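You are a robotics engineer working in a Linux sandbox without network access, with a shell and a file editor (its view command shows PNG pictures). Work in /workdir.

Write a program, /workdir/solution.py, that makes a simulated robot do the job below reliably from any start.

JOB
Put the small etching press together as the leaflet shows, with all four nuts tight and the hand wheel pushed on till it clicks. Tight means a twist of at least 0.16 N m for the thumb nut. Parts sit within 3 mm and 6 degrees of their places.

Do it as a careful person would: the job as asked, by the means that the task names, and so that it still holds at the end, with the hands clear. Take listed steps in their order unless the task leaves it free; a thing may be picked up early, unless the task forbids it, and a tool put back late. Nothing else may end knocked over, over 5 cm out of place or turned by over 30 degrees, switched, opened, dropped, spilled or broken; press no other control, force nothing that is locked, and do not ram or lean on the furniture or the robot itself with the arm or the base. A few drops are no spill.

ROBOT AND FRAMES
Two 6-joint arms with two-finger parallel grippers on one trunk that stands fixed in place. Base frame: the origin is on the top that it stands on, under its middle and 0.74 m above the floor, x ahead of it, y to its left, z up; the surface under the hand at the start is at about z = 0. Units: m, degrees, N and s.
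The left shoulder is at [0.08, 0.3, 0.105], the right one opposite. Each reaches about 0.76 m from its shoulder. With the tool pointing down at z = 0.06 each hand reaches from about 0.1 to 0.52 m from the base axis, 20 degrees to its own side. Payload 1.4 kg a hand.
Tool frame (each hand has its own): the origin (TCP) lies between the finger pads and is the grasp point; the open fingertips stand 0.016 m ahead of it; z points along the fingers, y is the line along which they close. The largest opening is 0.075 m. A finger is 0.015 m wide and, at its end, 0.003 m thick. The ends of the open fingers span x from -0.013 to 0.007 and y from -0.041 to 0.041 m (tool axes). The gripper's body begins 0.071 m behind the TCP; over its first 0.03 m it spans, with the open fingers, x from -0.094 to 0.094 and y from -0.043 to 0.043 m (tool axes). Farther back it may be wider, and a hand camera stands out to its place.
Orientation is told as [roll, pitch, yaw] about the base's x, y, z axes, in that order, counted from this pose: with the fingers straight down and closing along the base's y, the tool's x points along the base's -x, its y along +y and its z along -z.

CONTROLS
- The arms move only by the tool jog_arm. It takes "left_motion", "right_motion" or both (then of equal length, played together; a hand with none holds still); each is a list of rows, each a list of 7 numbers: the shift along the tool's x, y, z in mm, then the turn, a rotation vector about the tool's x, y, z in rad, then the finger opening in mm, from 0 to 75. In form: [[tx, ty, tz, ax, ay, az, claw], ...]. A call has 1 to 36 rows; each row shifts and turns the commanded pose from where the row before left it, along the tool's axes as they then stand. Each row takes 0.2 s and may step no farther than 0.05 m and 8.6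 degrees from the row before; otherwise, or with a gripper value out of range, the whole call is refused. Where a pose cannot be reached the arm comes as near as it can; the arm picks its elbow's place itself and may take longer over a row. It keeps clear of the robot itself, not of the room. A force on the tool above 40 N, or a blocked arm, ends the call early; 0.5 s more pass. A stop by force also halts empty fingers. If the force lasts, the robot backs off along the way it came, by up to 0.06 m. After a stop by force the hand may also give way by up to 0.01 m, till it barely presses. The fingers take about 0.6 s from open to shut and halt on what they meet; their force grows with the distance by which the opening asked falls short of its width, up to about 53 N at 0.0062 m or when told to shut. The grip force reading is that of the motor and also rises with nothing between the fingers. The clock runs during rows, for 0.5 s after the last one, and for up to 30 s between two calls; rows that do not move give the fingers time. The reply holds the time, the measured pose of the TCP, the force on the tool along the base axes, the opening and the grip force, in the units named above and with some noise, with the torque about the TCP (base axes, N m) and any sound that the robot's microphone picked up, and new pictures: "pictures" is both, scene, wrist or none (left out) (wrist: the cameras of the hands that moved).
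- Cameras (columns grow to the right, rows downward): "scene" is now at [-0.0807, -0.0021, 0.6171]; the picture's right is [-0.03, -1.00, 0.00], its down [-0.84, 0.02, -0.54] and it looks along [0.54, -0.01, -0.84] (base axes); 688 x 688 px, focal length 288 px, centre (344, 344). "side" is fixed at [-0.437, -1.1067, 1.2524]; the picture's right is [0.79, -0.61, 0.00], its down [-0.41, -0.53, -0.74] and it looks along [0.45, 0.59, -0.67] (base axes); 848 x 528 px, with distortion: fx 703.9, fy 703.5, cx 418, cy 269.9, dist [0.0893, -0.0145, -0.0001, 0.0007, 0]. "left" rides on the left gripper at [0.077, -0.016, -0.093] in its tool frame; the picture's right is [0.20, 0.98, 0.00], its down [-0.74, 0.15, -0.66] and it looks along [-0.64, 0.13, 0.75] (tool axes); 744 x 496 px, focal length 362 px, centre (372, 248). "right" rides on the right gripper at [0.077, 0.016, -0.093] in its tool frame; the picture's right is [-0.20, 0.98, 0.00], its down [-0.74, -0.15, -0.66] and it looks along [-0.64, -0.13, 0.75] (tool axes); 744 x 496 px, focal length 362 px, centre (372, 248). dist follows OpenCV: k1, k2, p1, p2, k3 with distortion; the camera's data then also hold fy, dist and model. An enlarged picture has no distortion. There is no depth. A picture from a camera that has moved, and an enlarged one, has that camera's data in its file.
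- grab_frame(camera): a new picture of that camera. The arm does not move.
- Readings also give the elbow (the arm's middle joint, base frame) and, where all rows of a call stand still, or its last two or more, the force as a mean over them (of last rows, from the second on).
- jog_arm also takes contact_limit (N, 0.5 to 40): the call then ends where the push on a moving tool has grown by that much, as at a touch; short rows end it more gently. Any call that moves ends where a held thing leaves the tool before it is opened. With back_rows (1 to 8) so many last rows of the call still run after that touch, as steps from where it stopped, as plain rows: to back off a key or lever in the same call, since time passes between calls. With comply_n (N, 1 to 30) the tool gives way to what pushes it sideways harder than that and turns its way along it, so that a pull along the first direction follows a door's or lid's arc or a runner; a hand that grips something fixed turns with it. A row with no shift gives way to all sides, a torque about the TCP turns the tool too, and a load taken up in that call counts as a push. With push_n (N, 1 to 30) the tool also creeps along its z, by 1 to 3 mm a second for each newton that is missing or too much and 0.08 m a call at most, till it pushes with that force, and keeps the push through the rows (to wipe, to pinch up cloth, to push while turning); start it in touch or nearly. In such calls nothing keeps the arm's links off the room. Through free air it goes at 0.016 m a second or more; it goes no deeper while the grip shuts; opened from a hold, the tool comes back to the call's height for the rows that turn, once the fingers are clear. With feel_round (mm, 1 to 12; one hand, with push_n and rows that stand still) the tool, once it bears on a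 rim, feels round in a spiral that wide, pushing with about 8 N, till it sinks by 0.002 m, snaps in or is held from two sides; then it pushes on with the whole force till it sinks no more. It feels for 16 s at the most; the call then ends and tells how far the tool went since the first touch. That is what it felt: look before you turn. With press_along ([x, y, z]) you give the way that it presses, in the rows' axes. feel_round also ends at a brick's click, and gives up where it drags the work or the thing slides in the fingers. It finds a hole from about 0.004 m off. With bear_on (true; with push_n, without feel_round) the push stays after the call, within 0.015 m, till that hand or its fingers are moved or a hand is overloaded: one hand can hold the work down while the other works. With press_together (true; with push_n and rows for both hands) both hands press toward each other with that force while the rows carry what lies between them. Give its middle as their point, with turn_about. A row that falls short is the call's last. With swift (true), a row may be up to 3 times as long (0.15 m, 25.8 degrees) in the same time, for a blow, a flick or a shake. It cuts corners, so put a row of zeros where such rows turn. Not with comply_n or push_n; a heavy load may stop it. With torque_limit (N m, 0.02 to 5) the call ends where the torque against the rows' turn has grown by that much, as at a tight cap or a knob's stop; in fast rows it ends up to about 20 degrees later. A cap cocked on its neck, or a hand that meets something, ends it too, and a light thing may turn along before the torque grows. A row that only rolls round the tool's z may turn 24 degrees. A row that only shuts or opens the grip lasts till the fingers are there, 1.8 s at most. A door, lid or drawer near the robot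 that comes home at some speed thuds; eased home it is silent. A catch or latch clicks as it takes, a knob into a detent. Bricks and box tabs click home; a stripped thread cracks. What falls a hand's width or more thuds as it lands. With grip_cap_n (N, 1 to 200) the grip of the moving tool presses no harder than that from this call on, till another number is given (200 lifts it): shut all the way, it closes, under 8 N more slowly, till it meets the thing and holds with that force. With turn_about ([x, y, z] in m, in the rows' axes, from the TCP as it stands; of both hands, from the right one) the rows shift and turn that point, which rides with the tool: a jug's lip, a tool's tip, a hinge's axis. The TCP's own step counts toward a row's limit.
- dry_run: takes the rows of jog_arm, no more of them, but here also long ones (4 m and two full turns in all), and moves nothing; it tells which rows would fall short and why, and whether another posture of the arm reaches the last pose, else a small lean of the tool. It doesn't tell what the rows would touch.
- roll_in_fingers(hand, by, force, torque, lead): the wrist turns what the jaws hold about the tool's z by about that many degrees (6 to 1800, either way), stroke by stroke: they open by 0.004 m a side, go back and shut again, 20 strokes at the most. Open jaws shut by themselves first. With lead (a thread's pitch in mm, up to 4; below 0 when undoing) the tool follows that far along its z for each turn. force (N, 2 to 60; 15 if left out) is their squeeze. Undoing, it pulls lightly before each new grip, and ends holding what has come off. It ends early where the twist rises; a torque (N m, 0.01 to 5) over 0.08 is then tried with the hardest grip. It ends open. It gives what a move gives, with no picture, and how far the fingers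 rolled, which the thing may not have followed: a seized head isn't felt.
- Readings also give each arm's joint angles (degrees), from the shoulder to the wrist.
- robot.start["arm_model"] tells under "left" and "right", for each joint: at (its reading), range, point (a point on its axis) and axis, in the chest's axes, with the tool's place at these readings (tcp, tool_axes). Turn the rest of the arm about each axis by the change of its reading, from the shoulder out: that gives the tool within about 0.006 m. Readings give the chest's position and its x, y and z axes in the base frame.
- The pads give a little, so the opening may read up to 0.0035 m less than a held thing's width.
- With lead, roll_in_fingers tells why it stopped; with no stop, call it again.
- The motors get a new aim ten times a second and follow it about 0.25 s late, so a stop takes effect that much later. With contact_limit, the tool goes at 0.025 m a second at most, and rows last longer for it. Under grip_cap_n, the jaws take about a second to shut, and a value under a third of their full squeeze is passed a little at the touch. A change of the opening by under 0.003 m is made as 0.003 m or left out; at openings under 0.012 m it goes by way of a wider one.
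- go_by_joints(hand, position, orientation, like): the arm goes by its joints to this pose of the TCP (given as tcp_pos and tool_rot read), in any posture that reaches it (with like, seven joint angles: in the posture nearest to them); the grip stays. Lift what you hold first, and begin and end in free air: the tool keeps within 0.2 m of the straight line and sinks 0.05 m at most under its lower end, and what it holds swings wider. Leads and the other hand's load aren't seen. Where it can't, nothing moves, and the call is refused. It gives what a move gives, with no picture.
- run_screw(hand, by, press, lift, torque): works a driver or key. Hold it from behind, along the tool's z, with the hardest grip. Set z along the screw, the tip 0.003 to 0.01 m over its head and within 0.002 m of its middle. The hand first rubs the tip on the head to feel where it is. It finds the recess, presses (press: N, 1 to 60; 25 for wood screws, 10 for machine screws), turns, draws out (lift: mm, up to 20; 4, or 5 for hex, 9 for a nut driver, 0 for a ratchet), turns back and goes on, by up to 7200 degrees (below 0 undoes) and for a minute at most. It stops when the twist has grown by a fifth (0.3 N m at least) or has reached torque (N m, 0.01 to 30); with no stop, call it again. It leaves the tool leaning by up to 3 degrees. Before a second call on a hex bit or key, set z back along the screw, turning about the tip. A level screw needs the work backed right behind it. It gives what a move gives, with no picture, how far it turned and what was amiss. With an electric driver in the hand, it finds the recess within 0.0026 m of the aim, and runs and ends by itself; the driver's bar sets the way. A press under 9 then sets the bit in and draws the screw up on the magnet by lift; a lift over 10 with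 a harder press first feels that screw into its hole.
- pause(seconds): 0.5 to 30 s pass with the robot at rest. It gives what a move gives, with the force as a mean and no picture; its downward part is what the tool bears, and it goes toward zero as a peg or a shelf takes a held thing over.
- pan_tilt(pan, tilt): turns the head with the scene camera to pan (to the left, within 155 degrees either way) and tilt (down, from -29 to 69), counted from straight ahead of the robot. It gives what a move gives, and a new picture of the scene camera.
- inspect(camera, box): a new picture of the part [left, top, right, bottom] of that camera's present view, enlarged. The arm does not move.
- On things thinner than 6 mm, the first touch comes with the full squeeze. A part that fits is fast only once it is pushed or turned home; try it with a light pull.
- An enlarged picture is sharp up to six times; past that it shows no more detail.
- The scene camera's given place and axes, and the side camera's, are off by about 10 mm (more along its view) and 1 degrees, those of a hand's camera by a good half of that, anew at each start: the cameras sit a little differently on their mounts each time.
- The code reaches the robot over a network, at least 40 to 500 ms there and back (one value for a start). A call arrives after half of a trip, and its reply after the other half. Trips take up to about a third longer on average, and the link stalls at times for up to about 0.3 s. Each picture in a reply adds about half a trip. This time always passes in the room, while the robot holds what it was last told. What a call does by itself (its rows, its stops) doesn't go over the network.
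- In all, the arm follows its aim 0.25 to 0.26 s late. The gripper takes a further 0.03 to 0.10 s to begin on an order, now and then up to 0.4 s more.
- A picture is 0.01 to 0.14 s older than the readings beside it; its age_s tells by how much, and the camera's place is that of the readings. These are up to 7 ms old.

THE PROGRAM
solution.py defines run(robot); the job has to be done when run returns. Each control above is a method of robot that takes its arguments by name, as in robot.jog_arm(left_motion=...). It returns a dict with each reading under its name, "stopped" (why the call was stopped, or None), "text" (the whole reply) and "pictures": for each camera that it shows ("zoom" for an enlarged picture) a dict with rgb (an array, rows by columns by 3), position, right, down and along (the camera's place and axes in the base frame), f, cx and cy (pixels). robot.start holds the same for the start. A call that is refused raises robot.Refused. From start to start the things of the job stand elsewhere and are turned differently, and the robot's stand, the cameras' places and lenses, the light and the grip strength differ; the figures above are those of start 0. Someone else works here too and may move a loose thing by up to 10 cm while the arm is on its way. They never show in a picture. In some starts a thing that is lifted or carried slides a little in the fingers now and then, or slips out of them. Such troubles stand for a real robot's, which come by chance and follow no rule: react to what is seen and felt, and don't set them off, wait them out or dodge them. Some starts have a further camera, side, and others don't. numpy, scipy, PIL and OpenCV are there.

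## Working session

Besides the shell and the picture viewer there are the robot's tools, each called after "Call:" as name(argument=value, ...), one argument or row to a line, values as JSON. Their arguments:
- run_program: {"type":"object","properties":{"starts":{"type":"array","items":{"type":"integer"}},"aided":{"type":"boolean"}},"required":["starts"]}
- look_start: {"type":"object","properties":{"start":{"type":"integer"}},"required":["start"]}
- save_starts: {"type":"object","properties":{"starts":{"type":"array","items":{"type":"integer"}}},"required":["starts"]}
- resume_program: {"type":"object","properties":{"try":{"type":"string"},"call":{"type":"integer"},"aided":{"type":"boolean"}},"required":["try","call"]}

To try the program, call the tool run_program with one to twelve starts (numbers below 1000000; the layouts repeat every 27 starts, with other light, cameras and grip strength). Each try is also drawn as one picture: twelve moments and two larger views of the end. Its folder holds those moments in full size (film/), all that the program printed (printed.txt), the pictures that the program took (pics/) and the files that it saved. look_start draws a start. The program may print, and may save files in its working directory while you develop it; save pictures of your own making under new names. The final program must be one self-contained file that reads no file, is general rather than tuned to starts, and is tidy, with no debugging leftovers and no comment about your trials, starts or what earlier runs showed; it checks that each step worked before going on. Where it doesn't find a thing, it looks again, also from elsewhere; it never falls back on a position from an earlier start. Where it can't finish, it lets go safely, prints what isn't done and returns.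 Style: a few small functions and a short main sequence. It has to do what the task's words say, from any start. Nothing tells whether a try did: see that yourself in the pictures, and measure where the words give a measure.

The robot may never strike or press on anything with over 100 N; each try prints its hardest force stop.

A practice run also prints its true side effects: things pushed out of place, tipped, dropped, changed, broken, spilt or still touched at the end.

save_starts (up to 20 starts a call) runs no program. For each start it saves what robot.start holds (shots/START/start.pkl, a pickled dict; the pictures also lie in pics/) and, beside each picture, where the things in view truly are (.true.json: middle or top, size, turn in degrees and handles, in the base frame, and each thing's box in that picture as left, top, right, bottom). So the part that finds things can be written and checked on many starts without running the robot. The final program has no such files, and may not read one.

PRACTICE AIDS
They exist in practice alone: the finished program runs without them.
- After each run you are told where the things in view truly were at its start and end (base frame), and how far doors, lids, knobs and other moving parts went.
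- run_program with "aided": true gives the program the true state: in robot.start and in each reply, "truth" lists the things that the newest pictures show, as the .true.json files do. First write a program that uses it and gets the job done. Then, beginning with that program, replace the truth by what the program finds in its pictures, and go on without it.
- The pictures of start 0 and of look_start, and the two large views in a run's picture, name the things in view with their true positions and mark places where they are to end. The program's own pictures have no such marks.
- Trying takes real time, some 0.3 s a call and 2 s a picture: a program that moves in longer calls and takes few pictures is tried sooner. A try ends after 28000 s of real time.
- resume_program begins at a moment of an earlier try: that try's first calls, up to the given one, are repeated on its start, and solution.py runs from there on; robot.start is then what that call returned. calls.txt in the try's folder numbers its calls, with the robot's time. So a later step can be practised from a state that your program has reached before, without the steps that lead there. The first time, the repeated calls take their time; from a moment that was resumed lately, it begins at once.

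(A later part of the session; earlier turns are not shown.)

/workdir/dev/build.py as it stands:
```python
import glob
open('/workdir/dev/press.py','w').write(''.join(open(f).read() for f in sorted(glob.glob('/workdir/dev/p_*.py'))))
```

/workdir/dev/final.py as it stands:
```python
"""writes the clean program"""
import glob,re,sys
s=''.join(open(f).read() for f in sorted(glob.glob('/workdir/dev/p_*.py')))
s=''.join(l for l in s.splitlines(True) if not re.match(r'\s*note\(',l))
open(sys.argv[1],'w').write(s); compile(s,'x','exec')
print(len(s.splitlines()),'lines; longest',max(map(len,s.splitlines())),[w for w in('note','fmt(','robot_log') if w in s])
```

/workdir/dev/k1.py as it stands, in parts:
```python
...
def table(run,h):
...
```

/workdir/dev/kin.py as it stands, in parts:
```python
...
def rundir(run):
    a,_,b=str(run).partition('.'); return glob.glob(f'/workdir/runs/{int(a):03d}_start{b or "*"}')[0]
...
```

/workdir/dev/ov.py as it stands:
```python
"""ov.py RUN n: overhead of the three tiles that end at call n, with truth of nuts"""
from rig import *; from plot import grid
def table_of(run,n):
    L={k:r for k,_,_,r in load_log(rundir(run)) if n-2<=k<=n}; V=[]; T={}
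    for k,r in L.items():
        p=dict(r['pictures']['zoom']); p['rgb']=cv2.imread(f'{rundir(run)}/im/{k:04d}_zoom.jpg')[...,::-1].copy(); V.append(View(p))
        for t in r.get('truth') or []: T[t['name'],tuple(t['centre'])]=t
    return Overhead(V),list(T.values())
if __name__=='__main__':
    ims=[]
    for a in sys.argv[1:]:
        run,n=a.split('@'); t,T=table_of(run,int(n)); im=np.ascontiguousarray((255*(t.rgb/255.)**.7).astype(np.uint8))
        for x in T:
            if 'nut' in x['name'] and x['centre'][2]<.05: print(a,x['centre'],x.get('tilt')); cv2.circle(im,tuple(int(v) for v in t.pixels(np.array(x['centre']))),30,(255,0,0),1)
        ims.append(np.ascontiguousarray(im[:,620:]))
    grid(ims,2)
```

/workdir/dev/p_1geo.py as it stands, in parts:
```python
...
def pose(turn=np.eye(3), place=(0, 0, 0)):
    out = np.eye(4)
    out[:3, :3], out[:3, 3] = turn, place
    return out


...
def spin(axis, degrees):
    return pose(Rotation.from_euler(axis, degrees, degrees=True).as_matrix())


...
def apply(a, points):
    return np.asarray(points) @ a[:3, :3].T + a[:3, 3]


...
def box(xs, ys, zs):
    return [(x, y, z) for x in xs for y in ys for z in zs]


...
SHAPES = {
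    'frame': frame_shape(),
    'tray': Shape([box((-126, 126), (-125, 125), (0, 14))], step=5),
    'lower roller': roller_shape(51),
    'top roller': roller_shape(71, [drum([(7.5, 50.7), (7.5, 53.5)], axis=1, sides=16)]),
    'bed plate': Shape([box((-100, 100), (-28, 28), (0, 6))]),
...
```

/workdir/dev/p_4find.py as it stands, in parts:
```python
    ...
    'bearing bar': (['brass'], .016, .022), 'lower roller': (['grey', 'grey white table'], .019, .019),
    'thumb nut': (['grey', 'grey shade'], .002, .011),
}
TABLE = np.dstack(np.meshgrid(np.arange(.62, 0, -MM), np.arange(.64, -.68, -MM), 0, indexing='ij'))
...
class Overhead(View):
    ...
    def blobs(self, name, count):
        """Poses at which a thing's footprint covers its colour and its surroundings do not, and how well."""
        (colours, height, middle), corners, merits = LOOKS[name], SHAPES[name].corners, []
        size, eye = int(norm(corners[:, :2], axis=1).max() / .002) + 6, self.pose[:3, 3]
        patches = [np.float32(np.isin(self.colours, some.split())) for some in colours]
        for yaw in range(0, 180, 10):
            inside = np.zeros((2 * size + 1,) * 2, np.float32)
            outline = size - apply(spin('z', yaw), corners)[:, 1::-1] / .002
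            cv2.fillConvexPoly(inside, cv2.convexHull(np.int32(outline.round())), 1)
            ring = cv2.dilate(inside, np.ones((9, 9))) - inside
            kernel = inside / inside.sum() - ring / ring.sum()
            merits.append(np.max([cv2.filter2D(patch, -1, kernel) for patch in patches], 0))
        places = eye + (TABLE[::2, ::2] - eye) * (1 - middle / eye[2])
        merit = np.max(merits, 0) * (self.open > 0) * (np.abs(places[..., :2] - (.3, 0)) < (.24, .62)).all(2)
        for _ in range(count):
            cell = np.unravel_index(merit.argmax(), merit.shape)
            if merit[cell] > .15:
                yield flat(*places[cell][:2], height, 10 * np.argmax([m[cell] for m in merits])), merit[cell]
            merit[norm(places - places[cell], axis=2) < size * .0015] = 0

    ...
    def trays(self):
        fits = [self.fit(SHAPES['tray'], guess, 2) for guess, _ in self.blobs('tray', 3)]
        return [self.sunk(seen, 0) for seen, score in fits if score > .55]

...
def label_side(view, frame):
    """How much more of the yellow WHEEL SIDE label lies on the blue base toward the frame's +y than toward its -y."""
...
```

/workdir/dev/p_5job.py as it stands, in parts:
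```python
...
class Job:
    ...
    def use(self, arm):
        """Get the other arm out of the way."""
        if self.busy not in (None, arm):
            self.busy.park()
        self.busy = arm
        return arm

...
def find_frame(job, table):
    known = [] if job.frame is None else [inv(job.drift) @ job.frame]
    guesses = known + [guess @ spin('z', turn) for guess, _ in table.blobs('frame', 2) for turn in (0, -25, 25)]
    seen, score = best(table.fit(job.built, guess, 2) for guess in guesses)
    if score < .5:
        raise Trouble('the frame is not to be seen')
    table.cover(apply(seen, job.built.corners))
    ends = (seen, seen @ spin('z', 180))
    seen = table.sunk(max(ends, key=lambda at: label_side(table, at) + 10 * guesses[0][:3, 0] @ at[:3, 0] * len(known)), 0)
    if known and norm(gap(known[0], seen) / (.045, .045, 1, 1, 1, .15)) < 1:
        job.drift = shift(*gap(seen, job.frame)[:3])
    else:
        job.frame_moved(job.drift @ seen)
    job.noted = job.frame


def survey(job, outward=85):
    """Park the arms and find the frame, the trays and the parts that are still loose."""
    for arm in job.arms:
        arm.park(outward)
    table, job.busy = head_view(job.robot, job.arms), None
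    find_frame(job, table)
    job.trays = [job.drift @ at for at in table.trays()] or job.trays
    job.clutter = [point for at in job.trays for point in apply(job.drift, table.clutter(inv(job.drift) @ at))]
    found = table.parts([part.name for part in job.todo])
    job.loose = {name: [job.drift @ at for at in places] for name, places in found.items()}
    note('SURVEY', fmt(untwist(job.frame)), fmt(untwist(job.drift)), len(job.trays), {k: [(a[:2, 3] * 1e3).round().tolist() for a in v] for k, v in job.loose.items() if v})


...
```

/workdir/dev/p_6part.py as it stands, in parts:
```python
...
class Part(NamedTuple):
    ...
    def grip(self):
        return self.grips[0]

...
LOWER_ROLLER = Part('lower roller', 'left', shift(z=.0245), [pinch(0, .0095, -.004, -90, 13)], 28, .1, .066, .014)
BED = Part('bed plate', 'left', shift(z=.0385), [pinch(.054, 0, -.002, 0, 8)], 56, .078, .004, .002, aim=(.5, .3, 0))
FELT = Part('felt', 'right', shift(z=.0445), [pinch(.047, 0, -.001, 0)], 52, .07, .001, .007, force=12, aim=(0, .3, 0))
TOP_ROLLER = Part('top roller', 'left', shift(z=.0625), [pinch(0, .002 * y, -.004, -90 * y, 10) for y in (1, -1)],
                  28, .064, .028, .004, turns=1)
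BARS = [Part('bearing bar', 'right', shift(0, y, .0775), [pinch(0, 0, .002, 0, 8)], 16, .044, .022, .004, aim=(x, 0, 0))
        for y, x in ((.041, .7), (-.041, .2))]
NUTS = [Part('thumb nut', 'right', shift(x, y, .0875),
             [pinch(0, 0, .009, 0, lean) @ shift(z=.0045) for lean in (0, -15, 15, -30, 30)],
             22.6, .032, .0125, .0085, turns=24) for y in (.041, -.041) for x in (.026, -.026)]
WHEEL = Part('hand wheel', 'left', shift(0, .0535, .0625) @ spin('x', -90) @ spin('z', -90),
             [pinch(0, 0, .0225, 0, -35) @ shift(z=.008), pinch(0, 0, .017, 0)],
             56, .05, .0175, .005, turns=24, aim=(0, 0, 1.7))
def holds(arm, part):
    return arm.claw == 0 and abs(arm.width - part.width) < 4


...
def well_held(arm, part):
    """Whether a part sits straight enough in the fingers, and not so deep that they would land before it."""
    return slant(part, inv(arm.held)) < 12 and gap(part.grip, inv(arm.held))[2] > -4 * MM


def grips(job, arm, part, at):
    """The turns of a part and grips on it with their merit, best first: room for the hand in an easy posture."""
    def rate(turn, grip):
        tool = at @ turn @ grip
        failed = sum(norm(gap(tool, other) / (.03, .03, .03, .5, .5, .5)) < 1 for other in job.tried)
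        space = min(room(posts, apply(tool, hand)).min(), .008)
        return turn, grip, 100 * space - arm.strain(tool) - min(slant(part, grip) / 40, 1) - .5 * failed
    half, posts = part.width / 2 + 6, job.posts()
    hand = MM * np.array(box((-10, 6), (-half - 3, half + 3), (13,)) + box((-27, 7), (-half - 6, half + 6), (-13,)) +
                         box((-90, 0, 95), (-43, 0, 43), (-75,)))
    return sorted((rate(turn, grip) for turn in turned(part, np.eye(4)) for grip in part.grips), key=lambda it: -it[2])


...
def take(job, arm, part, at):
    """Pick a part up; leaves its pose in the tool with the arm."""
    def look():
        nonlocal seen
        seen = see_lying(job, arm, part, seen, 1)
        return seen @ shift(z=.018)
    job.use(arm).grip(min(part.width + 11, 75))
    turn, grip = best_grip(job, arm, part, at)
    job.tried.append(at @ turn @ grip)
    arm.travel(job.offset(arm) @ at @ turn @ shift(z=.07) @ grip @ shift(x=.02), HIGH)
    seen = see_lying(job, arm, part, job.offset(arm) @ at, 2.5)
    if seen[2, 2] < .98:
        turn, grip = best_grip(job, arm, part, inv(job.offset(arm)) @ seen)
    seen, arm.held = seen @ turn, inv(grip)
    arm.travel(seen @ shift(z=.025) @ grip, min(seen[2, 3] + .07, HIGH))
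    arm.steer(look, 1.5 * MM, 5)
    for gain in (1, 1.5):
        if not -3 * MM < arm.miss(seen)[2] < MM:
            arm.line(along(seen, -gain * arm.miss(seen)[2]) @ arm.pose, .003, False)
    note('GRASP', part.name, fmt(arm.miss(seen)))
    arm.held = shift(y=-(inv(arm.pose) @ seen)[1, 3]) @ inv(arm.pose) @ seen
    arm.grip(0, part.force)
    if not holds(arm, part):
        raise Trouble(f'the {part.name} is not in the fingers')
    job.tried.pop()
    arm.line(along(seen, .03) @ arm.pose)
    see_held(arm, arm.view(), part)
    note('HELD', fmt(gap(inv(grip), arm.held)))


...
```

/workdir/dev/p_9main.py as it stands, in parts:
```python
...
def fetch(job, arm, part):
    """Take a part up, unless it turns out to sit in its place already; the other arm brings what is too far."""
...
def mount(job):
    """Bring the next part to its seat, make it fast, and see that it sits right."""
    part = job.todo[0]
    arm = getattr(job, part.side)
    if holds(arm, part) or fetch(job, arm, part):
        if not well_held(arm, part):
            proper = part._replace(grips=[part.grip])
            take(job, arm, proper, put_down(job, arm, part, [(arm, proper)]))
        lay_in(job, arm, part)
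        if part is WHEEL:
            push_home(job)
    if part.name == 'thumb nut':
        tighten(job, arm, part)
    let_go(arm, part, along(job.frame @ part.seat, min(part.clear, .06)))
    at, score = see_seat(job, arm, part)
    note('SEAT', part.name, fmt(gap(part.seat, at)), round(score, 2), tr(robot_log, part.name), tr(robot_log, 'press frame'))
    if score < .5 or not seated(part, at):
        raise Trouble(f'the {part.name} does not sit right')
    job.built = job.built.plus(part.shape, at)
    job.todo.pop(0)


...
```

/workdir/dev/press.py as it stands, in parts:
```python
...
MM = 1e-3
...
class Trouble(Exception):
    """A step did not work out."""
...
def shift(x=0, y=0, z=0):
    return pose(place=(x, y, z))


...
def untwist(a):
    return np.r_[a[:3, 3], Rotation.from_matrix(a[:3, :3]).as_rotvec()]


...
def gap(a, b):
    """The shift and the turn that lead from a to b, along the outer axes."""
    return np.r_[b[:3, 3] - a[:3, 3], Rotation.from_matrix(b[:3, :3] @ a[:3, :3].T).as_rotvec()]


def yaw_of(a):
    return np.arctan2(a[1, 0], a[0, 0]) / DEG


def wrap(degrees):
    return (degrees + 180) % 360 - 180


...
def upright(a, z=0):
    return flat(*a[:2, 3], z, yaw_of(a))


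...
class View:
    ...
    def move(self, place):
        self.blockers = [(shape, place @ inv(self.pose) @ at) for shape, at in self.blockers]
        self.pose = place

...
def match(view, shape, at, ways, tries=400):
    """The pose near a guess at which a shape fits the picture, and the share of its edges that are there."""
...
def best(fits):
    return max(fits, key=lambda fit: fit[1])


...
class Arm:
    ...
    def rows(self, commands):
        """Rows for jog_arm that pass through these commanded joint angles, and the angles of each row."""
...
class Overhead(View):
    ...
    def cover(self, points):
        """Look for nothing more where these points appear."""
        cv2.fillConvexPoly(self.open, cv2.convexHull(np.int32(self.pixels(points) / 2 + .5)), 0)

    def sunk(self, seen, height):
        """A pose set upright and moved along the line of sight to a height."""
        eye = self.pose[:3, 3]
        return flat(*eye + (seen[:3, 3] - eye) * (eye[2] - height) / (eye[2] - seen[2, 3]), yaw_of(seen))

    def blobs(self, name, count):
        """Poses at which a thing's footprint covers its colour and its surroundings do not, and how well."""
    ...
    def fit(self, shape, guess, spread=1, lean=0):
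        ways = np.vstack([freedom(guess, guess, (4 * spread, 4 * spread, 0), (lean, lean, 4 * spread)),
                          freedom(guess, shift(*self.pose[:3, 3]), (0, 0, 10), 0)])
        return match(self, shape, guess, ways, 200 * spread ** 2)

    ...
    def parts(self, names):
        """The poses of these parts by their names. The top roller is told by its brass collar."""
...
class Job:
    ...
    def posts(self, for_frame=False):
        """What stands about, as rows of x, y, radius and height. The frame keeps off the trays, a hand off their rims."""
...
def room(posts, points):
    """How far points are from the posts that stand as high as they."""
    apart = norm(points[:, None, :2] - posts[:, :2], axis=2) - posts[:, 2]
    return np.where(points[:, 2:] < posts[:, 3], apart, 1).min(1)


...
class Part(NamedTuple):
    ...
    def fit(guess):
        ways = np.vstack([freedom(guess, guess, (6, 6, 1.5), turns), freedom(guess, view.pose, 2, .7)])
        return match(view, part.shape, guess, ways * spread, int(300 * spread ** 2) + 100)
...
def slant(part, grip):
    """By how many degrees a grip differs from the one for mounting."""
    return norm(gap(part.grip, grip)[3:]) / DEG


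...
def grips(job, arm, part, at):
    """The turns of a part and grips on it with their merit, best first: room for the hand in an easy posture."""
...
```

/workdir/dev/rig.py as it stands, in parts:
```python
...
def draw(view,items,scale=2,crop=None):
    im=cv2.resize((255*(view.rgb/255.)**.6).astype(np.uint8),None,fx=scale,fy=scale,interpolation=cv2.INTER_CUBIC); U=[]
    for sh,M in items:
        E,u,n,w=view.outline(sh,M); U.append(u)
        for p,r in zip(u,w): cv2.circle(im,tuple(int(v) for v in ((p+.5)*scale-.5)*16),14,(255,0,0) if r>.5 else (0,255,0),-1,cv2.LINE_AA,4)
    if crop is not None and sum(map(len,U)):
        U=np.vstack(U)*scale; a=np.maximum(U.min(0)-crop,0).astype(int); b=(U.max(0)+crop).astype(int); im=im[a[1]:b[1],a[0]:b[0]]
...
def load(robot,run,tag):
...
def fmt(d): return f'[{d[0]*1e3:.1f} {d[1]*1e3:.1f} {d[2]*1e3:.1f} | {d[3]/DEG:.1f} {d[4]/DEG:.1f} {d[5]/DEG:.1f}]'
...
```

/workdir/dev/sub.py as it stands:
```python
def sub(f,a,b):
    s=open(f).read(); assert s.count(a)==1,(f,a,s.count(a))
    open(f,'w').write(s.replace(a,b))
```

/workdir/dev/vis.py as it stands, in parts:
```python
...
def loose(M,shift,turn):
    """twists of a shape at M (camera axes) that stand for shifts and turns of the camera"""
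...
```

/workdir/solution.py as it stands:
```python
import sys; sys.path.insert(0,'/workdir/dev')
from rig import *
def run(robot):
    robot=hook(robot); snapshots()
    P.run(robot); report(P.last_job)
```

```bash
cd /workdir/dev; mkdir -p old37; cp p_*.py old37/; python3 - <<'E'
from sub import sub
sub('p_1geo.py',"box((-126, 126), (-125, 125), (0, 14))","box((-126.3, 126.3), (-126.3, 126.3), (0, 8))")
E
python3 build.py; cat > lv.py <<'E'
"""levels of frame and trays in the first survey, and the errors of the parts with/without scale"""
from ov import *
for run in sys.argv[1:]:
    n=int([l for l in open(rundir(run)+'/notes.txt') if 'SURVEY' in l][0].split()[0])
    t,T=table_of(run,n); eye=t.pose[:3,3]
    fr,sc=best(t.fit(SHAPES['frame'],g@spin('z',u),2) for g,_ in t.blobs('frame',1) for u in(0,-25,25)); t.cover(apply(fr,SHAPES['frame'].corners))
    tr_=[(s,c) for s,c in(t.fit(SHAPES['tray'],g,2) for g,_ in t.blobs('tray',3)) if c>.4]
    tr_.sort(key=lambda a:-a[0][1,3])
    f=t.parts(['thumb nut']*4+['hand wheel','felt','bearing bar','bearing bar','bed plate','lower roller'])
    F=[x for x in T if x['name']=='press frame'][0]; rows=[]
    for name,ps in f.items():
        for p in ps:
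            c=[x['centre'] for x in T if x['name'].startswith(name)]
            if c: rows.append((p[:2,3]-t.sunk(fr,0)[:2,3],min(c,key=lambda c:norm(c[:2]-p[:2,3]))[:2]-np.array(F['centre'][:2])))
    A=np.array([r[0] for r in rows]); B=np.array([r[1] for r in rows]); lv=np.mean([fr[2,3]]+[s[2,3] for s,c in tr_ if c>.55])
    e=lambda k:f'{np.sqrt((norm(A*k-B,axis=1)**2).mean())*1e3:.0f}/{norm(A*k-B,axis=1).max()*1e3:.0f}'
    kb=(A*B).sum()/(A*A).sum()
    print(run,f'frame {fr[2,3]*1e3:.0f}',[(round(s[2,3]*1e3),round(c,2)) for s,c in tr_],'best level',round((1-kb)*eye[2]*1e3),'plain',e(1),'frame',e(1-fr[2,3]/eye[2]),'mean',e(1-lv/eye[2]),'best',e(kb),flush=True)
E
(python3 lv.py 28.7 28.8 28.9 30.59 30.63 30.64 30.65 30.66 30.67 > /tmp/a.txt 2>&1 &  python3 lv.py 34.41 34.42 34.43 34.69 34.70 > /tmp/b.txt 2>&1; wait); cat /tmp/a.txt /tmp/b.txt | sed 's/np.float64//g' | tail -30; ls ../runs | grep -E "^02[68]"
```

```text
28.7 frame 14 [(12, (0.95)), (-1, (0.79))] best level 13 plain 8/10 frame 3/6 mean 4/5 best 3/5
28.8 frame -16 [(-20, (0.82)), (-18, (0.73))] best level -20 plain 11/20 frame 4/7 mean 3/6 best 3/5
28.9 frame 9 [(0, (0.87))] best level 5 plain 5/8 frame 5/9 mean 5/8 best 5/8
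30.59 frame 6 [(-13, (0.94)), (2, (0.93))] best level 3 plain 3/6 frame 3/5 mean 3/6 best 2/5
30.63 frame 2 [(-4, (0.96)), (-6, (0.58))] best level 1 plain 2/4 frame 3/5 mean 3/5 best 2/4
30.64 frame 8 [(6, (0.88)), (0, (0.91))] best level 4 plain 9/13 frame 9/15 mean 9/14 best 9/14
30.65 frame -2 [(-6, (0.98)), (-2, (0.84))] best level 1 plain 6/10 frame 7/10 mean 7/10 best 6/9
30.66 frame -13 [(-11, (0.85)), (-13, (0.77))] best level -17 plain 13/21 frame 9/15 mean 10/15 best 9/14
30.67 frame 3 [(-5, (0.97)), (1, (0.78))] best level 4 plain 4/7 frame 3/5 mean 4/7 best 3/4
34.41 frame -6 [(-21, (0.75)), (-10, (0.79))] best level -1 plain 4/10 frame 4/8 mean 7/11 best 4/10
34.42 frame -18 [(-3, (0.53)), (-6, (0.96))] best level 297 plain 300/305 frame 314/323 mean 309/316 best 146/270
34.43 frame -3 [(17, (0.9)), (8, (0.89))] best level 372 plain 396/403 frame 400/406 mean 390/394 best 138/315
Traceback (most recent call last):
  File "/workdir/dev/lv.py", line 4, in <module>
    n=int([l for l in open(rundir(run)+'/notes.txt') if 'SURVEY' in l][0].split()[0])
                           ~~~~~~^^^^^
  File "/workdir/dev/kin.py", line 81, in rundir
    a,_,b=str(run).partition('.'); return glob.glob(f'/workdir/runs/{int(a):03d}_start{b or "*"}')[0]
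                                          ~~~~~~~~~~~~~~~~~~~~~~~~~~~~~~~~~~~~~~~~~~~~~~~~~~~~~~~~^^^
IndexError: list index out of range
026_start0
026_start1
026_start2
026_start4
026_start5
026_start6
028_start2
028_start5
028_start6
028_start7
028_start8
028_start9
```

```bash
cd /workdir/dev; cat > hs.py <<'E'
"""scores of the held part at the HELD and LOW notes"""
import re,glob,collections,numpy as np
D=collections.defaultdict(list); W=[]
for f in sorted(glob.glob('/workdir/runs/03[047]_*/notes.txt')):
    last={}; name=None
    for l in open(f):
        m=re.match(r'(\d+) match (.*) ([01]\.\d\d) moved',l)
        if m: last[m[2]]=float(m[3])
        m=re.match(r'(\d+) GRASP (.*?) \[',l)
        if m: name=m[2]
        m=re.match(r'(\d+) (HELD|LOW) ',l)
        if m and name in last: D[name,m[2]].append((last[name],f.split('/')[3][1:].replace('_start','.')+'@'+m[1]))
        m=re.match(r'(\d+) TWIST \[.*\] ([\d.]+) ',l)
        if m: W.append(float(m[2]))
for k,v in sorted(D.items()): v.sort(); print(k,len(v),'median',v[len(v)//2][0],' '.join(f'{a}({b})' for a,b in v[:(14 if 'nut' in k[0] else 3)]))
print('twist widths',min(W),max(W))
E
python3 hs.py
```

```text
('bearing bar', 'HELD') 36 median 0.96 0.82(34.43@534) 0.84(30.64@308) 0.84(34.42@232)
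('bearing bar', 'LOW') 57 median 0.85 0.72(34.43@567) 0.73(30.63@321) 0.74(30.64@326)
('bed plate', 'HELD') 19 median 0.98 0.88(34.43@192) 0.91(30.66@193) 0.91(37.20@166)
('bed plate', 'LOW') 28 median 0.94 0.88(34.43@206) 0.89(30.66@215) 0.89(30.66@235)
('felt', 'HELD') 17 median 1.0 0.94(37.20@214) 0.95(34.41@207) 0.97(30.66@259)
('felt', 'LOW') 21 median 0.99 0.93(30.67@192) 0.96(30.64@243) 0.98(30.59@169)
('hand wheel', 'HELD') 31 median 0.88 0.78(30.63@1126) 0.81(34.41@924) 0.81(37.24@933)
('hand wheel', 'LOW') 26 median 0.84 0.81(37.20@1175) 0.81(37.22@1013) 0.82(30.64@949)
('lower roller', 'HELD') 17 median 0.78 0.74(30.67@89) 0.74(37.25@155) 0.75(30.59@73)
('lower roller', 'LOW') 16 median 0.45 0.36(37.21@132) 0.36(37.22@141) 0.41(37.20@138)
('thumb nut', 'HELD') 76 median 0.9 0.56(34.42@348) 0.58(37.23@756) 0.6(34.42@512) 0.62(30.67@612) 0.64(30.63@995) 0.64(34.42@708) 0.64(34.42@873) 0.67(34.43@622) 0.67(34.46@645) 0.68(30.63@616) 0.73(34.43@946) 0.74(34.43@785) 0.74(37.20@839) 0.75(34.46@779)
('thumb nut', 'LOW') 94 median 0.9 0.4(37.23@768) 0.44(37.23@792) 0.45(37.23@1059) 0.46(37.23@781) 0.46(37.23@806) 0.47(37.23@799) 0.48(37.23@1038) 0.48(37.23@1081) 0.48(37.23@1094) 0.49(37.23@839) 0.49(37.23@964) 0.5(37.23@1066) 0.5(37.23@815) 0.5(37.23@977)
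('top roller', 'HELD') 17 median 0.79 0.65(34.46@370) 0.66(37.25@290) 0.72(30.63@261)
('top roller', 'LOW') 16 median 0.67 0.62(34.42@209) 0.62(37.21@302) 0.63(30.65@216)
twist widths 20.1 22.1
```

```bash
cd /workdir/dev; python3 - <<'E'
from sub import sub
sub('p_4find.py',"'thumb nut': (['grey', 'grey shade'], .002, .011)","'thumb nut': (['grey', 'grey shade'], .003, .011)")
sub('p_4find.py',"places = eye + (TABLE[::2, ::2] - eye) * (1 - middle / eye[2])","places = eye + (TABLE[::2, ::2] - eye) * (eye[2] - middle) / (self.f * MM)")
sub('p_4find.py',"for seen, score in fits if score > .55]","for seen, score in fits if score > .5]")
sub('p_5job.py',"""    table.cover(apply(seen, job.built.corners))
    ends = (seen, seen @ spin('z', 180))
    seen = table.sunk(max(ends, key=lambda at: label_side(table, at) + 10 * guesses[0][:3, 0] @ at[:3, 0] * len(known)), 0)
""","""    table.cover(apply(seen, job.built.corners))
    table.move(shift(z=-seen[2, 3]) @ table.pose)  # the frame's size tells how high the camera is
    ends = (upright(seen), upright(seen) @ spin('z', 180))
    seen = max(ends, key=lambda at: label_side(table, at) + 10 * guesses[0][:3, 0] @ at[:3, 0] * len(known))
""")
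sub('p_5job.py',"""    job.trays = [job.drift @ at for at in table.trays()] or job.trays
""","""    trays = [job.drift @ at for at in table.trays()]
    job.trays = trays + [old for old in job.trays if all(norm(gap(old, at)[:2]) > .2 for at in trays)]
""")
sub('p_6part.py',"""    hand = MM * np.array(box((-10, 6), (-half - 3, half + 3), (13,)) + box((-27, 7), (-half - 6, half + 6), (-13,)) +
                         box((-90, 0, 95), (-43, 0, 43), (-75,)))
""","""    hand = MM * np.array(box((-10, 6), np.linspace(-half - 3, half + 3, 9), (13,)) +
                         box((-27, 7), (-half - 6, half + 6), (-13,)) + box((-90, 0, 95), (-43, 0, 43), (-75,)))
""")
sub('p_6part.py',"""    if not holds(arm, part):
        raise Trouble(f'the {part.name} is not in the fingers')
    job.tried.pop()
""","""    if not holds(arm, part) or arm.width > part.width + .7:
        arm.grip(opening)
        raise Trouble(f'the fingers do not close on the {part.name} alone')
    job.tried.pop()
""")
sub('p_6part.py',"""    job.use(arm).grip(min(part.width + 11, 75))
    turn, grip""","""    opening = min(part.width + 11, 75)
    job.use(arm).grip(opening)
    turn, grip""")
sub('p_9main.py',"""    if holds(arm, part) or fetch(job, arm, part):
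        if not well_held(arm, part):
""","""    still_held = holds(arm, part)
    if still_held or fetch(job, arm, part):
        if still_held or not well_held(arm, part):
""")
E
python3 build.py
cat > sv8.py <<'E'
"""first survey with the current code: errors of parts, trays; chosen grips of nuts near a rim"""
from ov import *
for run in sys.argv[1:]:
    n=int([l for l in open(rundir(run)+'/notes.txt') if 'SURVEY' in l][0].split()[0])
    t,T=table_of(run,n); job=type('J',(),dict(frame=None,drift=np.eye(4),built=SHAPES['frame'],frame_moved=lambda s,to:setattr(s,'frame',to)))(); find_frame(job,t)
    trays=t.trays(); f=t.parts([p.name for p in [LOWER_ROLLER, BED, FELT, TOP_ROLLER, *BARS, *NUTS, WHEEL]])
    F=[x for x in T if x['name']=='press frame']; s=f'{run} trays {len(trays)} found {[len(v) for v in f.values()]}'
    if F:
        o=np.array(F[0]['centre'][:2])-job.frame[:2,3]; e=[]
        for name,ps in f.items():
            c=[x['centre'] for x in T if x['name'].startswith(name)]
            e+=[min(norm(k[:2]-p[:2,3]-o) for k in c) for p in ps if c and name!='top roller']
        s+=f" yaw {wrap(F[0]['yaw']+180-yaw_of(job.frame)):.0f} off {(o*1e3).round()} err {np.round(np.array(e)*1e3).astype(int).tolist()}"
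    for at in f['thumb nut']:
        for tr_ in trays:
            d=.124-np.abs(apply(inv(tr_),at[:3,3])[:2]).max()
            if abs(d)<.022: s+=f' rim {d*1e3:.0f}'
    print(s,flush=True)
E
(python3 sv8.py 28.7 28.8 28.9 30.59 30.63 30.64 30.65 30.66 30.67 > /tmp/a.txt 2>&1 &  python3 sv8.py 34.41 34.42 34.43 34.46 37.20 37.21 37.22 37.23 37.24 37.25 > /tmp/b.txt 2>&1; wait); cat /tmp/a.txt /tmp/b.txt
```

```text
28.7 trays 2 found [1, 1, 1, 2, 1, 4, 1] yaw 1 off [ 8. -6.] err [1, 2, 4, 2, 2, 1, 1, 1, 8, 5] rim -12
28.8 trays 2 found [1, 1, 1, 2, 1, 4, 1] yaw -0 off [ -2. -16.] err [4, 0, 4, 1, 3, 2, 5, 8, 2, 3]
28.9 trays 1 found [1, 1, 1, 2, 1, 4, 1] yaw 0 off [-8.  6.] err [2, 4, 6, 3, 3, 1, 3, 3, 10, 10]
30.59 trays 2 found [1, 1, 1, 2, 1, 4, 1] yaw -1 off [-5. -8.] err [2, 1, 1, 1, 2, 1, 4, 3, 4, 5]
30.63 trays 2 found [1, 1, 1, 2, 1, 4, 1] yaw -1 off [ 5. -2.] err [3, 1, 0, 1, 2, 2, 3, 3, 2, 6] rim 16
30.64 trays 2 found [1, 1, 1, 2, 1, 4, 1] yaw 1 off [-3. -7.] err [7, 6, 11, 6, 6, 5, 7, 15, 16, 8]
30.65 trays 2 found [1, 1, 1, 2, 1, 4, 1] yaw -1 off [-1.  7.] err [5, 5, 4, 5, 5, 3, 9, 7, 8, 8]
30.66 trays 2 found [1, 1, 1, 2, 1, 4, 1] yaw 1 off [-18.  -4.] err [8, 6, 11, 6, 6, 6, 15, 6, 16, 7]
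30.67 trays 2 found [1, 1, 1, 2, 1, 4, 1] yaw 1 off [ 1. 10.] err [4, 2, 2, 1, 1, 1, 3, 4, 2, 4] rim 15
34.41 trays 2 found [1, 1, 1, 2, 1, 4, 1] yaw -0 off [ 4. 30.] err [5, 1, 2, 1, 2, 1, 4, 5, 4, 6] rim 14
34.42 trays 2 found [1, 1, 1, 2, 1, 4, 1] yaw -1 off [ 23. -12.] err [7, 3, 5, 2, 2, 4, 5, 6, 7, 6]
34.43 trays 2 found [1, 1, 1, 2, 1, 4, 1] yaw -1 off [ -4. -20.] err [7, 3, 4, 2, 4, 3, 5, 7, 6, 7] rim 21
34.46 trays 2 found [1, 1, 1, 2, 1, 4, 1] yaw -0 off [2. 5.] err [5, 3, 7, 2, 2, 2, 5, 3, 4, 2] rim -17
37.20 trays 2 found [1, 1, 1, 2, 1, 4, 1]
37.21 trays 2 found [1, 1, 1, 2, 1, 4, 1]
37.22 trays 2 found [1, 1, 1, 2, 1, 4, 1] rim -11 rim 9
37.23 trays 2 found [1, 1, 1, 2, 1, 4, 1] rim 7
37.24 trays 2 found [1, 1, 1, 2, 1, 4, 1] rim 13
37.25 trays 2 found [1, 1, 1, 2, 1, 4, 1] rim 20
```

```bash
cd /workdir/dev; cat > /tmp/t.py <<'E'
import sys; sys.path.insert(0,'/workdir/dev')
from ov import *
t,T=table_of('28.9',int([l for l in open(rundir('28.9')+'/notes.txt') if 'SURVEY' in l][0].split()[0]))
job=type('J',(),dict(frame=None,drift=np.eye(4),built=SHAPES['frame'],frame_moved=lambda s,to:setattr(s,'frame',to)))(); find_frame(job,t)
print([(x['name'],x['centre'],x['yaw']) for x in T if 'tray' in x['name']]); it=[]
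for g,m in t.blobs('tray',3):
    s,c=t.fit(SHAPES['tray'],g,2); print(fmt(untwist(g)),round(m,2),fmt(untwist(s)),round(c,2)); it.append((SHAPES['tray'],s))
cv2.imwrite('/tmp/m.png',draw(t,it,.8)[...,::-1])
job=load(None,'37.23','mount9'); print([p.name for p in job.todo],{k:[fmt(untwist(a)) for a in v] for k,v in job.loose.items() if v})
t,T=table_of('37.23',[int(l.split()[0]) for l in open(rundir('37.23')+'/notes.txt') if 'SURVEY' in l][1]); old=job.drift
j=type('J',(),dict(frame=None,drift=np.eye(4),built=SHAPES['frame'],frame_moved=lambda s,to:setattr(s,'frame',to)))(); find_frame(j,t)
job.trays=t.trays(); f=t.parts(['thumb nut']*4+['hand wheel','felt','bearing bar','bearing bar']); print([fmt(untwist(a)) for a in job.trays])
for at in f['thumb nut']:
    job.loose={}; print(fmt(untwist(at)),[(round(yaw_of(at@u@g@spin('y',180))),round(slant(NUTS[0],g)),round(m,2)) for u,g,m in grips(job,job.right,NUTS[0],at)[:4]])
E
python3 /tmp/t.py
```

```text
[('fittings tray', [0.365, -0.28, 0.008], -90.0), ('roller tray', [0.374, 0.27, 0.007], -89.0)]
[348.6 -287.1 0.0 | 0.0 0.0 30.0] 0.47 [358.1 -294.1 19.4 | 0.0 0.0 28.5] 0.24
[377.7 256.0 0.0 | 0.0 0.0 0.0] 0.44 [386.6 268.2 -0.7 | 0.0 0.0 0.4] 0.93
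[383.5 -614.8 0.0 | 0.0 0.0 10.0] 0.33 [376.3 -602.8 -33.9 | 0.0 0.0 24.5] 0.12
['thumb nut', 'hand wheel'] {'hand wheel': ['[150.1 -222.3 3.0 | 0.0 0.0 0.0]'], 'thumb nut': ['[478.2 -362.5 2.0 | 0.0 0.0 59.9]']}
['[357.0 -238.4 0.0 | 0.0 0.0 2.7]', '[346.4 303.7 0.0 | 0.0 0.0 0.7]']
[317.8 -344.0 3.0 | 0.0 0.0 29.8] [(90, 0, np.float64(0.56)), (-90, 0, np.float64(0.51)), (105, 0, np.float64(0.43)), (75, 0, np.float64(0.39))]
[205.6 -359.9 3.0 | 0.0 0.0 60.0] [(45, 0, np.float64(0.71)), (-90, 0, np.float64(0.71)), (-105, 0, np.float64(0.66)), (60, 0, np.float64(0.6))]
[440.1 -354.6 3.0 | 0.0 0.0 60.0] [(-90, 0, np.float64(0.07)), (15, 0, np.float64(0.06)), (0, 0, np.float64(0.04)), (-15, 0, np.float64(-0.04))]
[437.3 -277.3 3.0 | 0.0 0.0 29.9] [(0, 0, np.float64(0.8)), (15, 0, np.float64(0.8)), (-15, 0, np.float64(0.79)), (30, 0, np.float64(0.78))]
```

View /tmp/m.png

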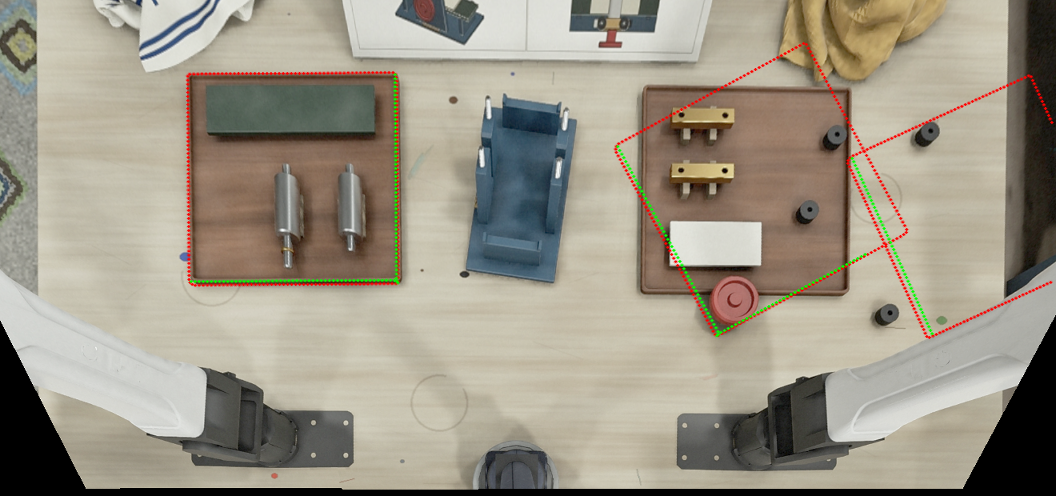

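```bash
cd /workdir/dev; python3 - <<'E'
from sub import sub
sub('p_4find.py',"""        fits = [self.fit(SHAPES['tray'], guess, 2) for guess, _ in self.blobs('tray', 3)]
""","""        fits = [best(self.fit(SHAPES['tray'], guess @ spin('z', turn), 2) for turn in (0, 30, -30))
                for guess, _ in self.blobs('tray', 3)]
""")
sub('p_6part.py',"box((-10, 6), np.linspace(-half - 3, half + 3, 9), (13,))","box((-10, -6, 6), np.linspace(-half - 3, half + 3, 17), (13,))")
sub('p_6part.py',"""def grips(job, arm, part, at):
""","""def off_rim(job, at, radius):
    \"\"\"A pose moved to that side of a tray's rim on which a part that seems to overlap it must lie.\"\"\"
    for tray in job.trays:
        place = apply(inv(tray), at[:3, 3])[:2]
        axis, beyond = np.abs(place).argmax(), np.abs(place).max() - .124
        at = shift(*tray[:3, axis] * np.sign(place[axis] * beyond) * max(radius - abs(beyond), 0)) @ at
    return at


def grips(job, arm, part, at):
""")
sub('p_6part.py',"""        space = min(room(posts, apply(tool, hand)).min(), .008)
""","""        space = min(room(posts, apply(beside @ turn @ grip, hand)).min(), .008)
""")
sub('p_6part.py',"""    half, posts = part.width / 2 + 6, job.posts()
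""","""    half, posts, beside = part.width / 2 + 6, job.posts(), off_rim(job, at, .013)
""")
E
python3 build.py; time python3 /tmp/t.py | sed 's/np.float64//g' | tail -4; python3 sv8.py 28.9 37.22; python3 final.py /workdir/solution.py
```

```text
[317.8 -344.0 3.0 | 0.0 0.0 29.8] [(90, 0, (0.56)), (-90, 0, (0.5)), (105, 0, (0.43)), (75, 0, (0.39))]
[205.6 -359.9 3.0 | 0.0 0.0 60.0] [(45, 0, (0.71)), (-90, 0, (0.71)), (-105, 0, (0.66)), (60, 0, (0.6))]
[440.1 -354.6 3.0 | 0.0 0.0 60.0] [(90, 0, (0.08)), (45, 0, (-0.14)), (15, 0, (-0.17)), (-45, 0, (-0.19))]
[437.3 -277.3 3.0 | 0.0 0.0 29.9] [(0, 0, (0.8)), (15, 0, (0.8)), (-15, 0, (0.79)), (30, 0, (0.78))]
28.9 trays 2 found [1, 1, 1, 2, 1, 4, 1] yaw 0 off [-8.  6.] err [2, 4, 6, 3, 3, 1, 3, 3, 10, 10] rim 22
37.22 trays 2 found [1, 1, 1, 2, 1, 4, 1] rim -11 rim 9
1423 lines; longest 124 ['note']
real	0m6.277s
user	0m8.692s
sys	0m0.159s
```

Call:
run_program(
  starts=[26,50],
)

```text
start 26: the program ran to its end; ended at 2088 s after 990 calls; force stops 0; side effects: none; picture: runs/038_start26/film.png
truly, at the start (base frame, m): press frame middle [0.322, -0.025, 0.05], turned -146.0 degrees; lower roller middle [0.32, 0.19, 0.019], turned -90.0 degrees; bed plate middle [0.44, 0.26, 0.016], turned -90.0 degrees; felt pad middle [0.295, -0.24, 0.015], turned -90.0 degrees; top roller middle [0.31, 0.265, 0.019], turned -90.0 degrees; bearing bar middle [0.375, -0.22, 0.016], turned -90.0 degrees; bearing bar middle [0.44, -0.22, 0.016], turned -90.0 degrees; thumb nut middle [0.352, -0.309, 0.012], turned 134.0 degrees; thumb nut middle [0.412, -0.36, 0.012], turned -76.0 degrees; thumb nut middle [0.394, -0.454, 0.007], turned 139.0 degrees; thumb nut middle [0.324, -0.463, 0.007], turned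 79.0 degrees; hand wheel middle [0.229, -0.361, 0.015], turned 100.0 degrees; roller tray middle [0.365, 0.26, 0.007], turned -90.0 degrees; fittings tray middle [0.365, -0.28, 0.008], turned -90.0 degrees; yellow t-shirt middle [0.603, -0.421, 0.032], its own corners (two of the hem, then the upper outer ends) [[0.524, -0.425, 0.001], [0.596, -0.417, 0.001], [0.652, -0.519, 0.001], [0.548, -0.344, 0.001]], the middle of its top edge [0.687, -0.443, 0.005], 21% lying open; fern print tea towel middle [0.614, 0.422, 0.029], its own corners [[0.506, 0.454, 0.001], [0.582, 0.358, 0.001], [0.649, 0.361, 0.001], [0.599, 0.512, 0.001]], 22% lying open
truly, at the end (base frame, m): press frame middle [0.195, -0.039, 0.05], turned 179.0 degrees; lower roller middle [0.195, -0.04, 0.025], turned 179.0 degrees; bed plate middle [0.194, -0.039, 0.042], turned -1.0 degrees; felt pad middle [0.196, -0.039, 0.047], turned 179.0 degrees; top roller middle [0.195, -0.03, 0.062], turned 180.0 degrees; bearing bar middle [0.196, 0.001, 0.078], turned 179.0 degrees; bearing bar middle [0.194, -0.08, 0.078], turned 179.0 degrees; thumb nut middle [0.168, -0.08, 0.095], turned -172.0 degrees; thumb nut middle [0.222, 0.001, 0.095], turned 1.0 degrees; thumb nut middle [0.22, -0.081, 0.095], turned -143.0 degrees; thumb nut middle [0.17, 0.002, 0.095], turned 170.0 degrees; hand wheel middle [0.196, 0.027, 0.062], turned 179.0 degrees; fittings tray middle [0.366, -0.28, 0.008], turned -90.0 degrees; roller tray middle [0.365, 0.26, 0.007], turned -90.0 degrees
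the thumb nut is not where it was; looking again
The press is put together.

start 50: the program ran to its end; ended at 2171 s after 1258 calls; force stops 0; side effects: none; picture: runs/038_start50/film.png
truly, at the start (base frame, m): press frame middle [0.348, 0.066, 0.05], turned -20.0 degrees; lower roller middle [0.32, 0.24, 0.019], turned -90.0 degrees; bed plate middle [0.44, 0.31, 0.016], turned -90.0 degrees; felt pad middle [0.295, -0.19, 0.015], turned -90.0 degrees; top roller middle [0.31, 0.315, 0.019], turned -90.0 degrees; bearing bar middle [0.375, -0.17, 0.016], turned -90.0 degrees; bearing bar middle [0.44, -0.17, 0.016], turned -90.0 degrees; thumb nut middle [0.441, -0.342, 0.012], turned -66.0 degrees; thumb nut middle [0.442, -0.267, 0.012], turned 83.0 degrees; thumb nut middle [0.322, -0.329, 0.012], turned -150.0 degrees; thumb nut middle [0.217, -0.353, 0.007], turned 69.0 degrees; hand wheel middle [0.136, -0.213, 0.015], turned -118.0 degrees; roller tray middle [0.365, 0.31, 0.007], turned -90.0 degrees; fittings tray middle [0.365, -0.23, 0.008], turned -90.0 degrees; yellow t-shirt middle [0.603, -0.371, 0.032], its own corners (two of the hem, then the upper outer ends) [[0.524, -0.375, 0.001], [0.596, -0.367, 0.001], [0.652, -0.469, 0.001], [0.548, -0.294, 0.001]], the middle of its top edge [0.687, -0.393, 0.005], 21% lying open; fern print tea towel middle [0.614, 0.472, 0.029], its own corners [[0.506, 0.504, 0.001], [0.582, 0.408, 0.001], [0.649, 0.411, 0.001], [0.599, 0.562, 0.001]], 22% lying open
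truly, at the end (base frame, m): press frame middle [0.198, -0.026, 0.05], turned -180.0 degrees; lower roller middle [0.199, -0.027, 0.025], turned -180.0 degrees; bed plate middle [0.198, -0.025, 0.042], turned -180.0 degrees; felt pad middle [0.199, -0.024, 0.047], turned -180.0 degrees; top roller middle [0.198, -0.015, 0.062], turned -180.0 degrees; bearing bar middle [0.197, 0.016, 0.078], turned -179.0 degrees; bearing bar middle [0.198, -0.067, 0.078], turned -180.0 degrees; thumb nut middle [0.172, -0.067, 0.095], turned -110.0 degrees; thumb nut middle [0.224, -0.067, 0.095], turned 126.0 degrees; thumb nut middle [0.224, 0.015, 0.095], turned -128.0 degrees; thumb nut middle [0.172, 0.015, 0.095], turned 97.0 degrees; hand wheel middle [0.162, -0.268, 0.017], turned -125.0 degrees; roller tray middle [0.365, 0.31, 0.007], turned -90.0 degrees
the hand wheel is not where it was; looking again
the right arm was stopped (out of reach); looking again
the right arm was stopped (out of reach); looking again
the right arm was stopped (out of reach); looking again
the right arm was stopped (out of reach); looking again
the right arm was stopped (out of reach); looking again
Stopped: the right arm was stopped (out of reach). Not done: hand wheel.
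```

```bash
cd /workdir; mkdir -p keep/38.50; ls runs/038_start50/pics | tail -60 | tr '\n' ' '; ls runs/038_start50/pics | wc -l; grep -n -v -E "jog_arm|grab_frame" runs/038_start50/calls.txt | tail -90 | awk '{printf "%s %s | ", $2, $4}' ; cat runs/038_start50/printed.txt | tail
```

```text
813_right.json 813_right.png 815_right.json 815_right.png 819_right.json 819_right.png 822_right.json 822_right.png 824_right.json 824_right.png 826_right.json 826_right.png 829_right.json 829_right.png 834_right.json 834_right.png 842_right.json 842_right.png 849_right.json 849_right.png 856_right.json 856_right.png 863_right.json 863_right.png 871_right.json 871_right.png 878_right.json 878_right.png 885_right.json 885_right.png 892_right.json 892_right.png 908_right.json 908_right.png 915_right.json 915_right.png 928_right.json 928_right.png 933_right.json 933_right.png 937_scene.json 937_scene.png 938_zoom.json 938_zoom.png 939_zoom.json 939_zoom.png 940_zoom.json 940_zoom.png 982_right.json 982_right.png 985_right.json 985_right.png 996_scene.json 996_scene.png 997_zoom.json 997_zoom.png 998_zoom.json 998_zoom.png 999_zoom.json 999_zoom.png 446
2084.8 dry_run | 2085.0 dry_run | 2085.2 dry_run | 2085.5 dry_run | 2085.7 dry_run | 2086.1 dry_run | 2086.4 dry_run | 2086.6 dry_run | 2086.9 dry_run | 2087.2 dry_run | 2087.5 dry_run | 2087.7 dry_run | 2088.0 dry_run | 2088.4 dry_run | 2088.7 dry_run | 2088.9 dry_run | 2089.2 dry_run | 2089.4 dry_run | 2089.7 dry_run | 2090.0 dry_run | 2090.2 dry_run | 2090.5 dry_run | 2090.7 dry_run | 2091.0 dry_run | 2091.3 dry_run | 2091.5 dry_run | 2091.7 dry_run | 2092.0 dry_run | 2092.3 dry_run | 2092.5 dry_run | 2092.8 dry_run | 2093.0 dry_run | 2093.3 dry_run | 2093.6 dry_run | 2108.9 go_by_joints | 2111.4 go_by_joints | 2118.4 pan_tilt | 2118.8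 inspect | 2119.1 inspect | 2119.5 inspect | 2124.9 dry_run | 2125.1 dry_run | 2125.4 dry_run | 2125.6 dry_run | 2125.8 dry_run | 2126.1 dry_run | 2126.4 dry_run | 2126.7 dry_run | 2126.9 dry_run | 2127.2 dry_run | 2127.4 dry_run | 2127.7 dry_run | 2128.0 dry_run | 2128.2 dry_run | 2128.4 dry_run | 2128.7 dry_run | 2129.0 dry_run | 2129.2 dry_run | 2129.4 dry_run | 2129.7 dry_run | 2130.0 dry_run | 2130.3 dry_run | 2130.6 dry_run | 2130.8 dry_run | 2131.1 dry_run | 2131.3 dry_run | 2131.6 dry_run | 2131.9 dry_run | 2132.1 dry_run | 2132.4 dry_run | 2132.7 dry_run | 2132.9 dry_run | 2133.2 dry_run | 2133.4 dry_run | 2133.7 dry_run | 2133.9 dry_run | 2134.1 dry_run | 2134.4 dry_run | 2134.7 dry_run | 2134.9 dry_run | 2135.2 dry_run | 2135.5 dry_run | 2135.7 dry_run | 2135.9 dry_run | 2136.3 dry_run | 2136.5 dry_run | 2136.8 dry_run | 2137.0 dry_run | 2158.4 go_by_joints | 2160.9 go_by_joints | the hand wheel is not where it was; looking again
the right arm was stopped (out of reach); looking again
the right arm was stopped (out of reach); looking again
the right arm was stopped (out of reach); looking again
the right arm was stopped (out of reach); looking again
the right arm was stopped (out of reach); looking again
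Stopped: the right arm was stopped (out of reach). Not done: hand wheel.
```

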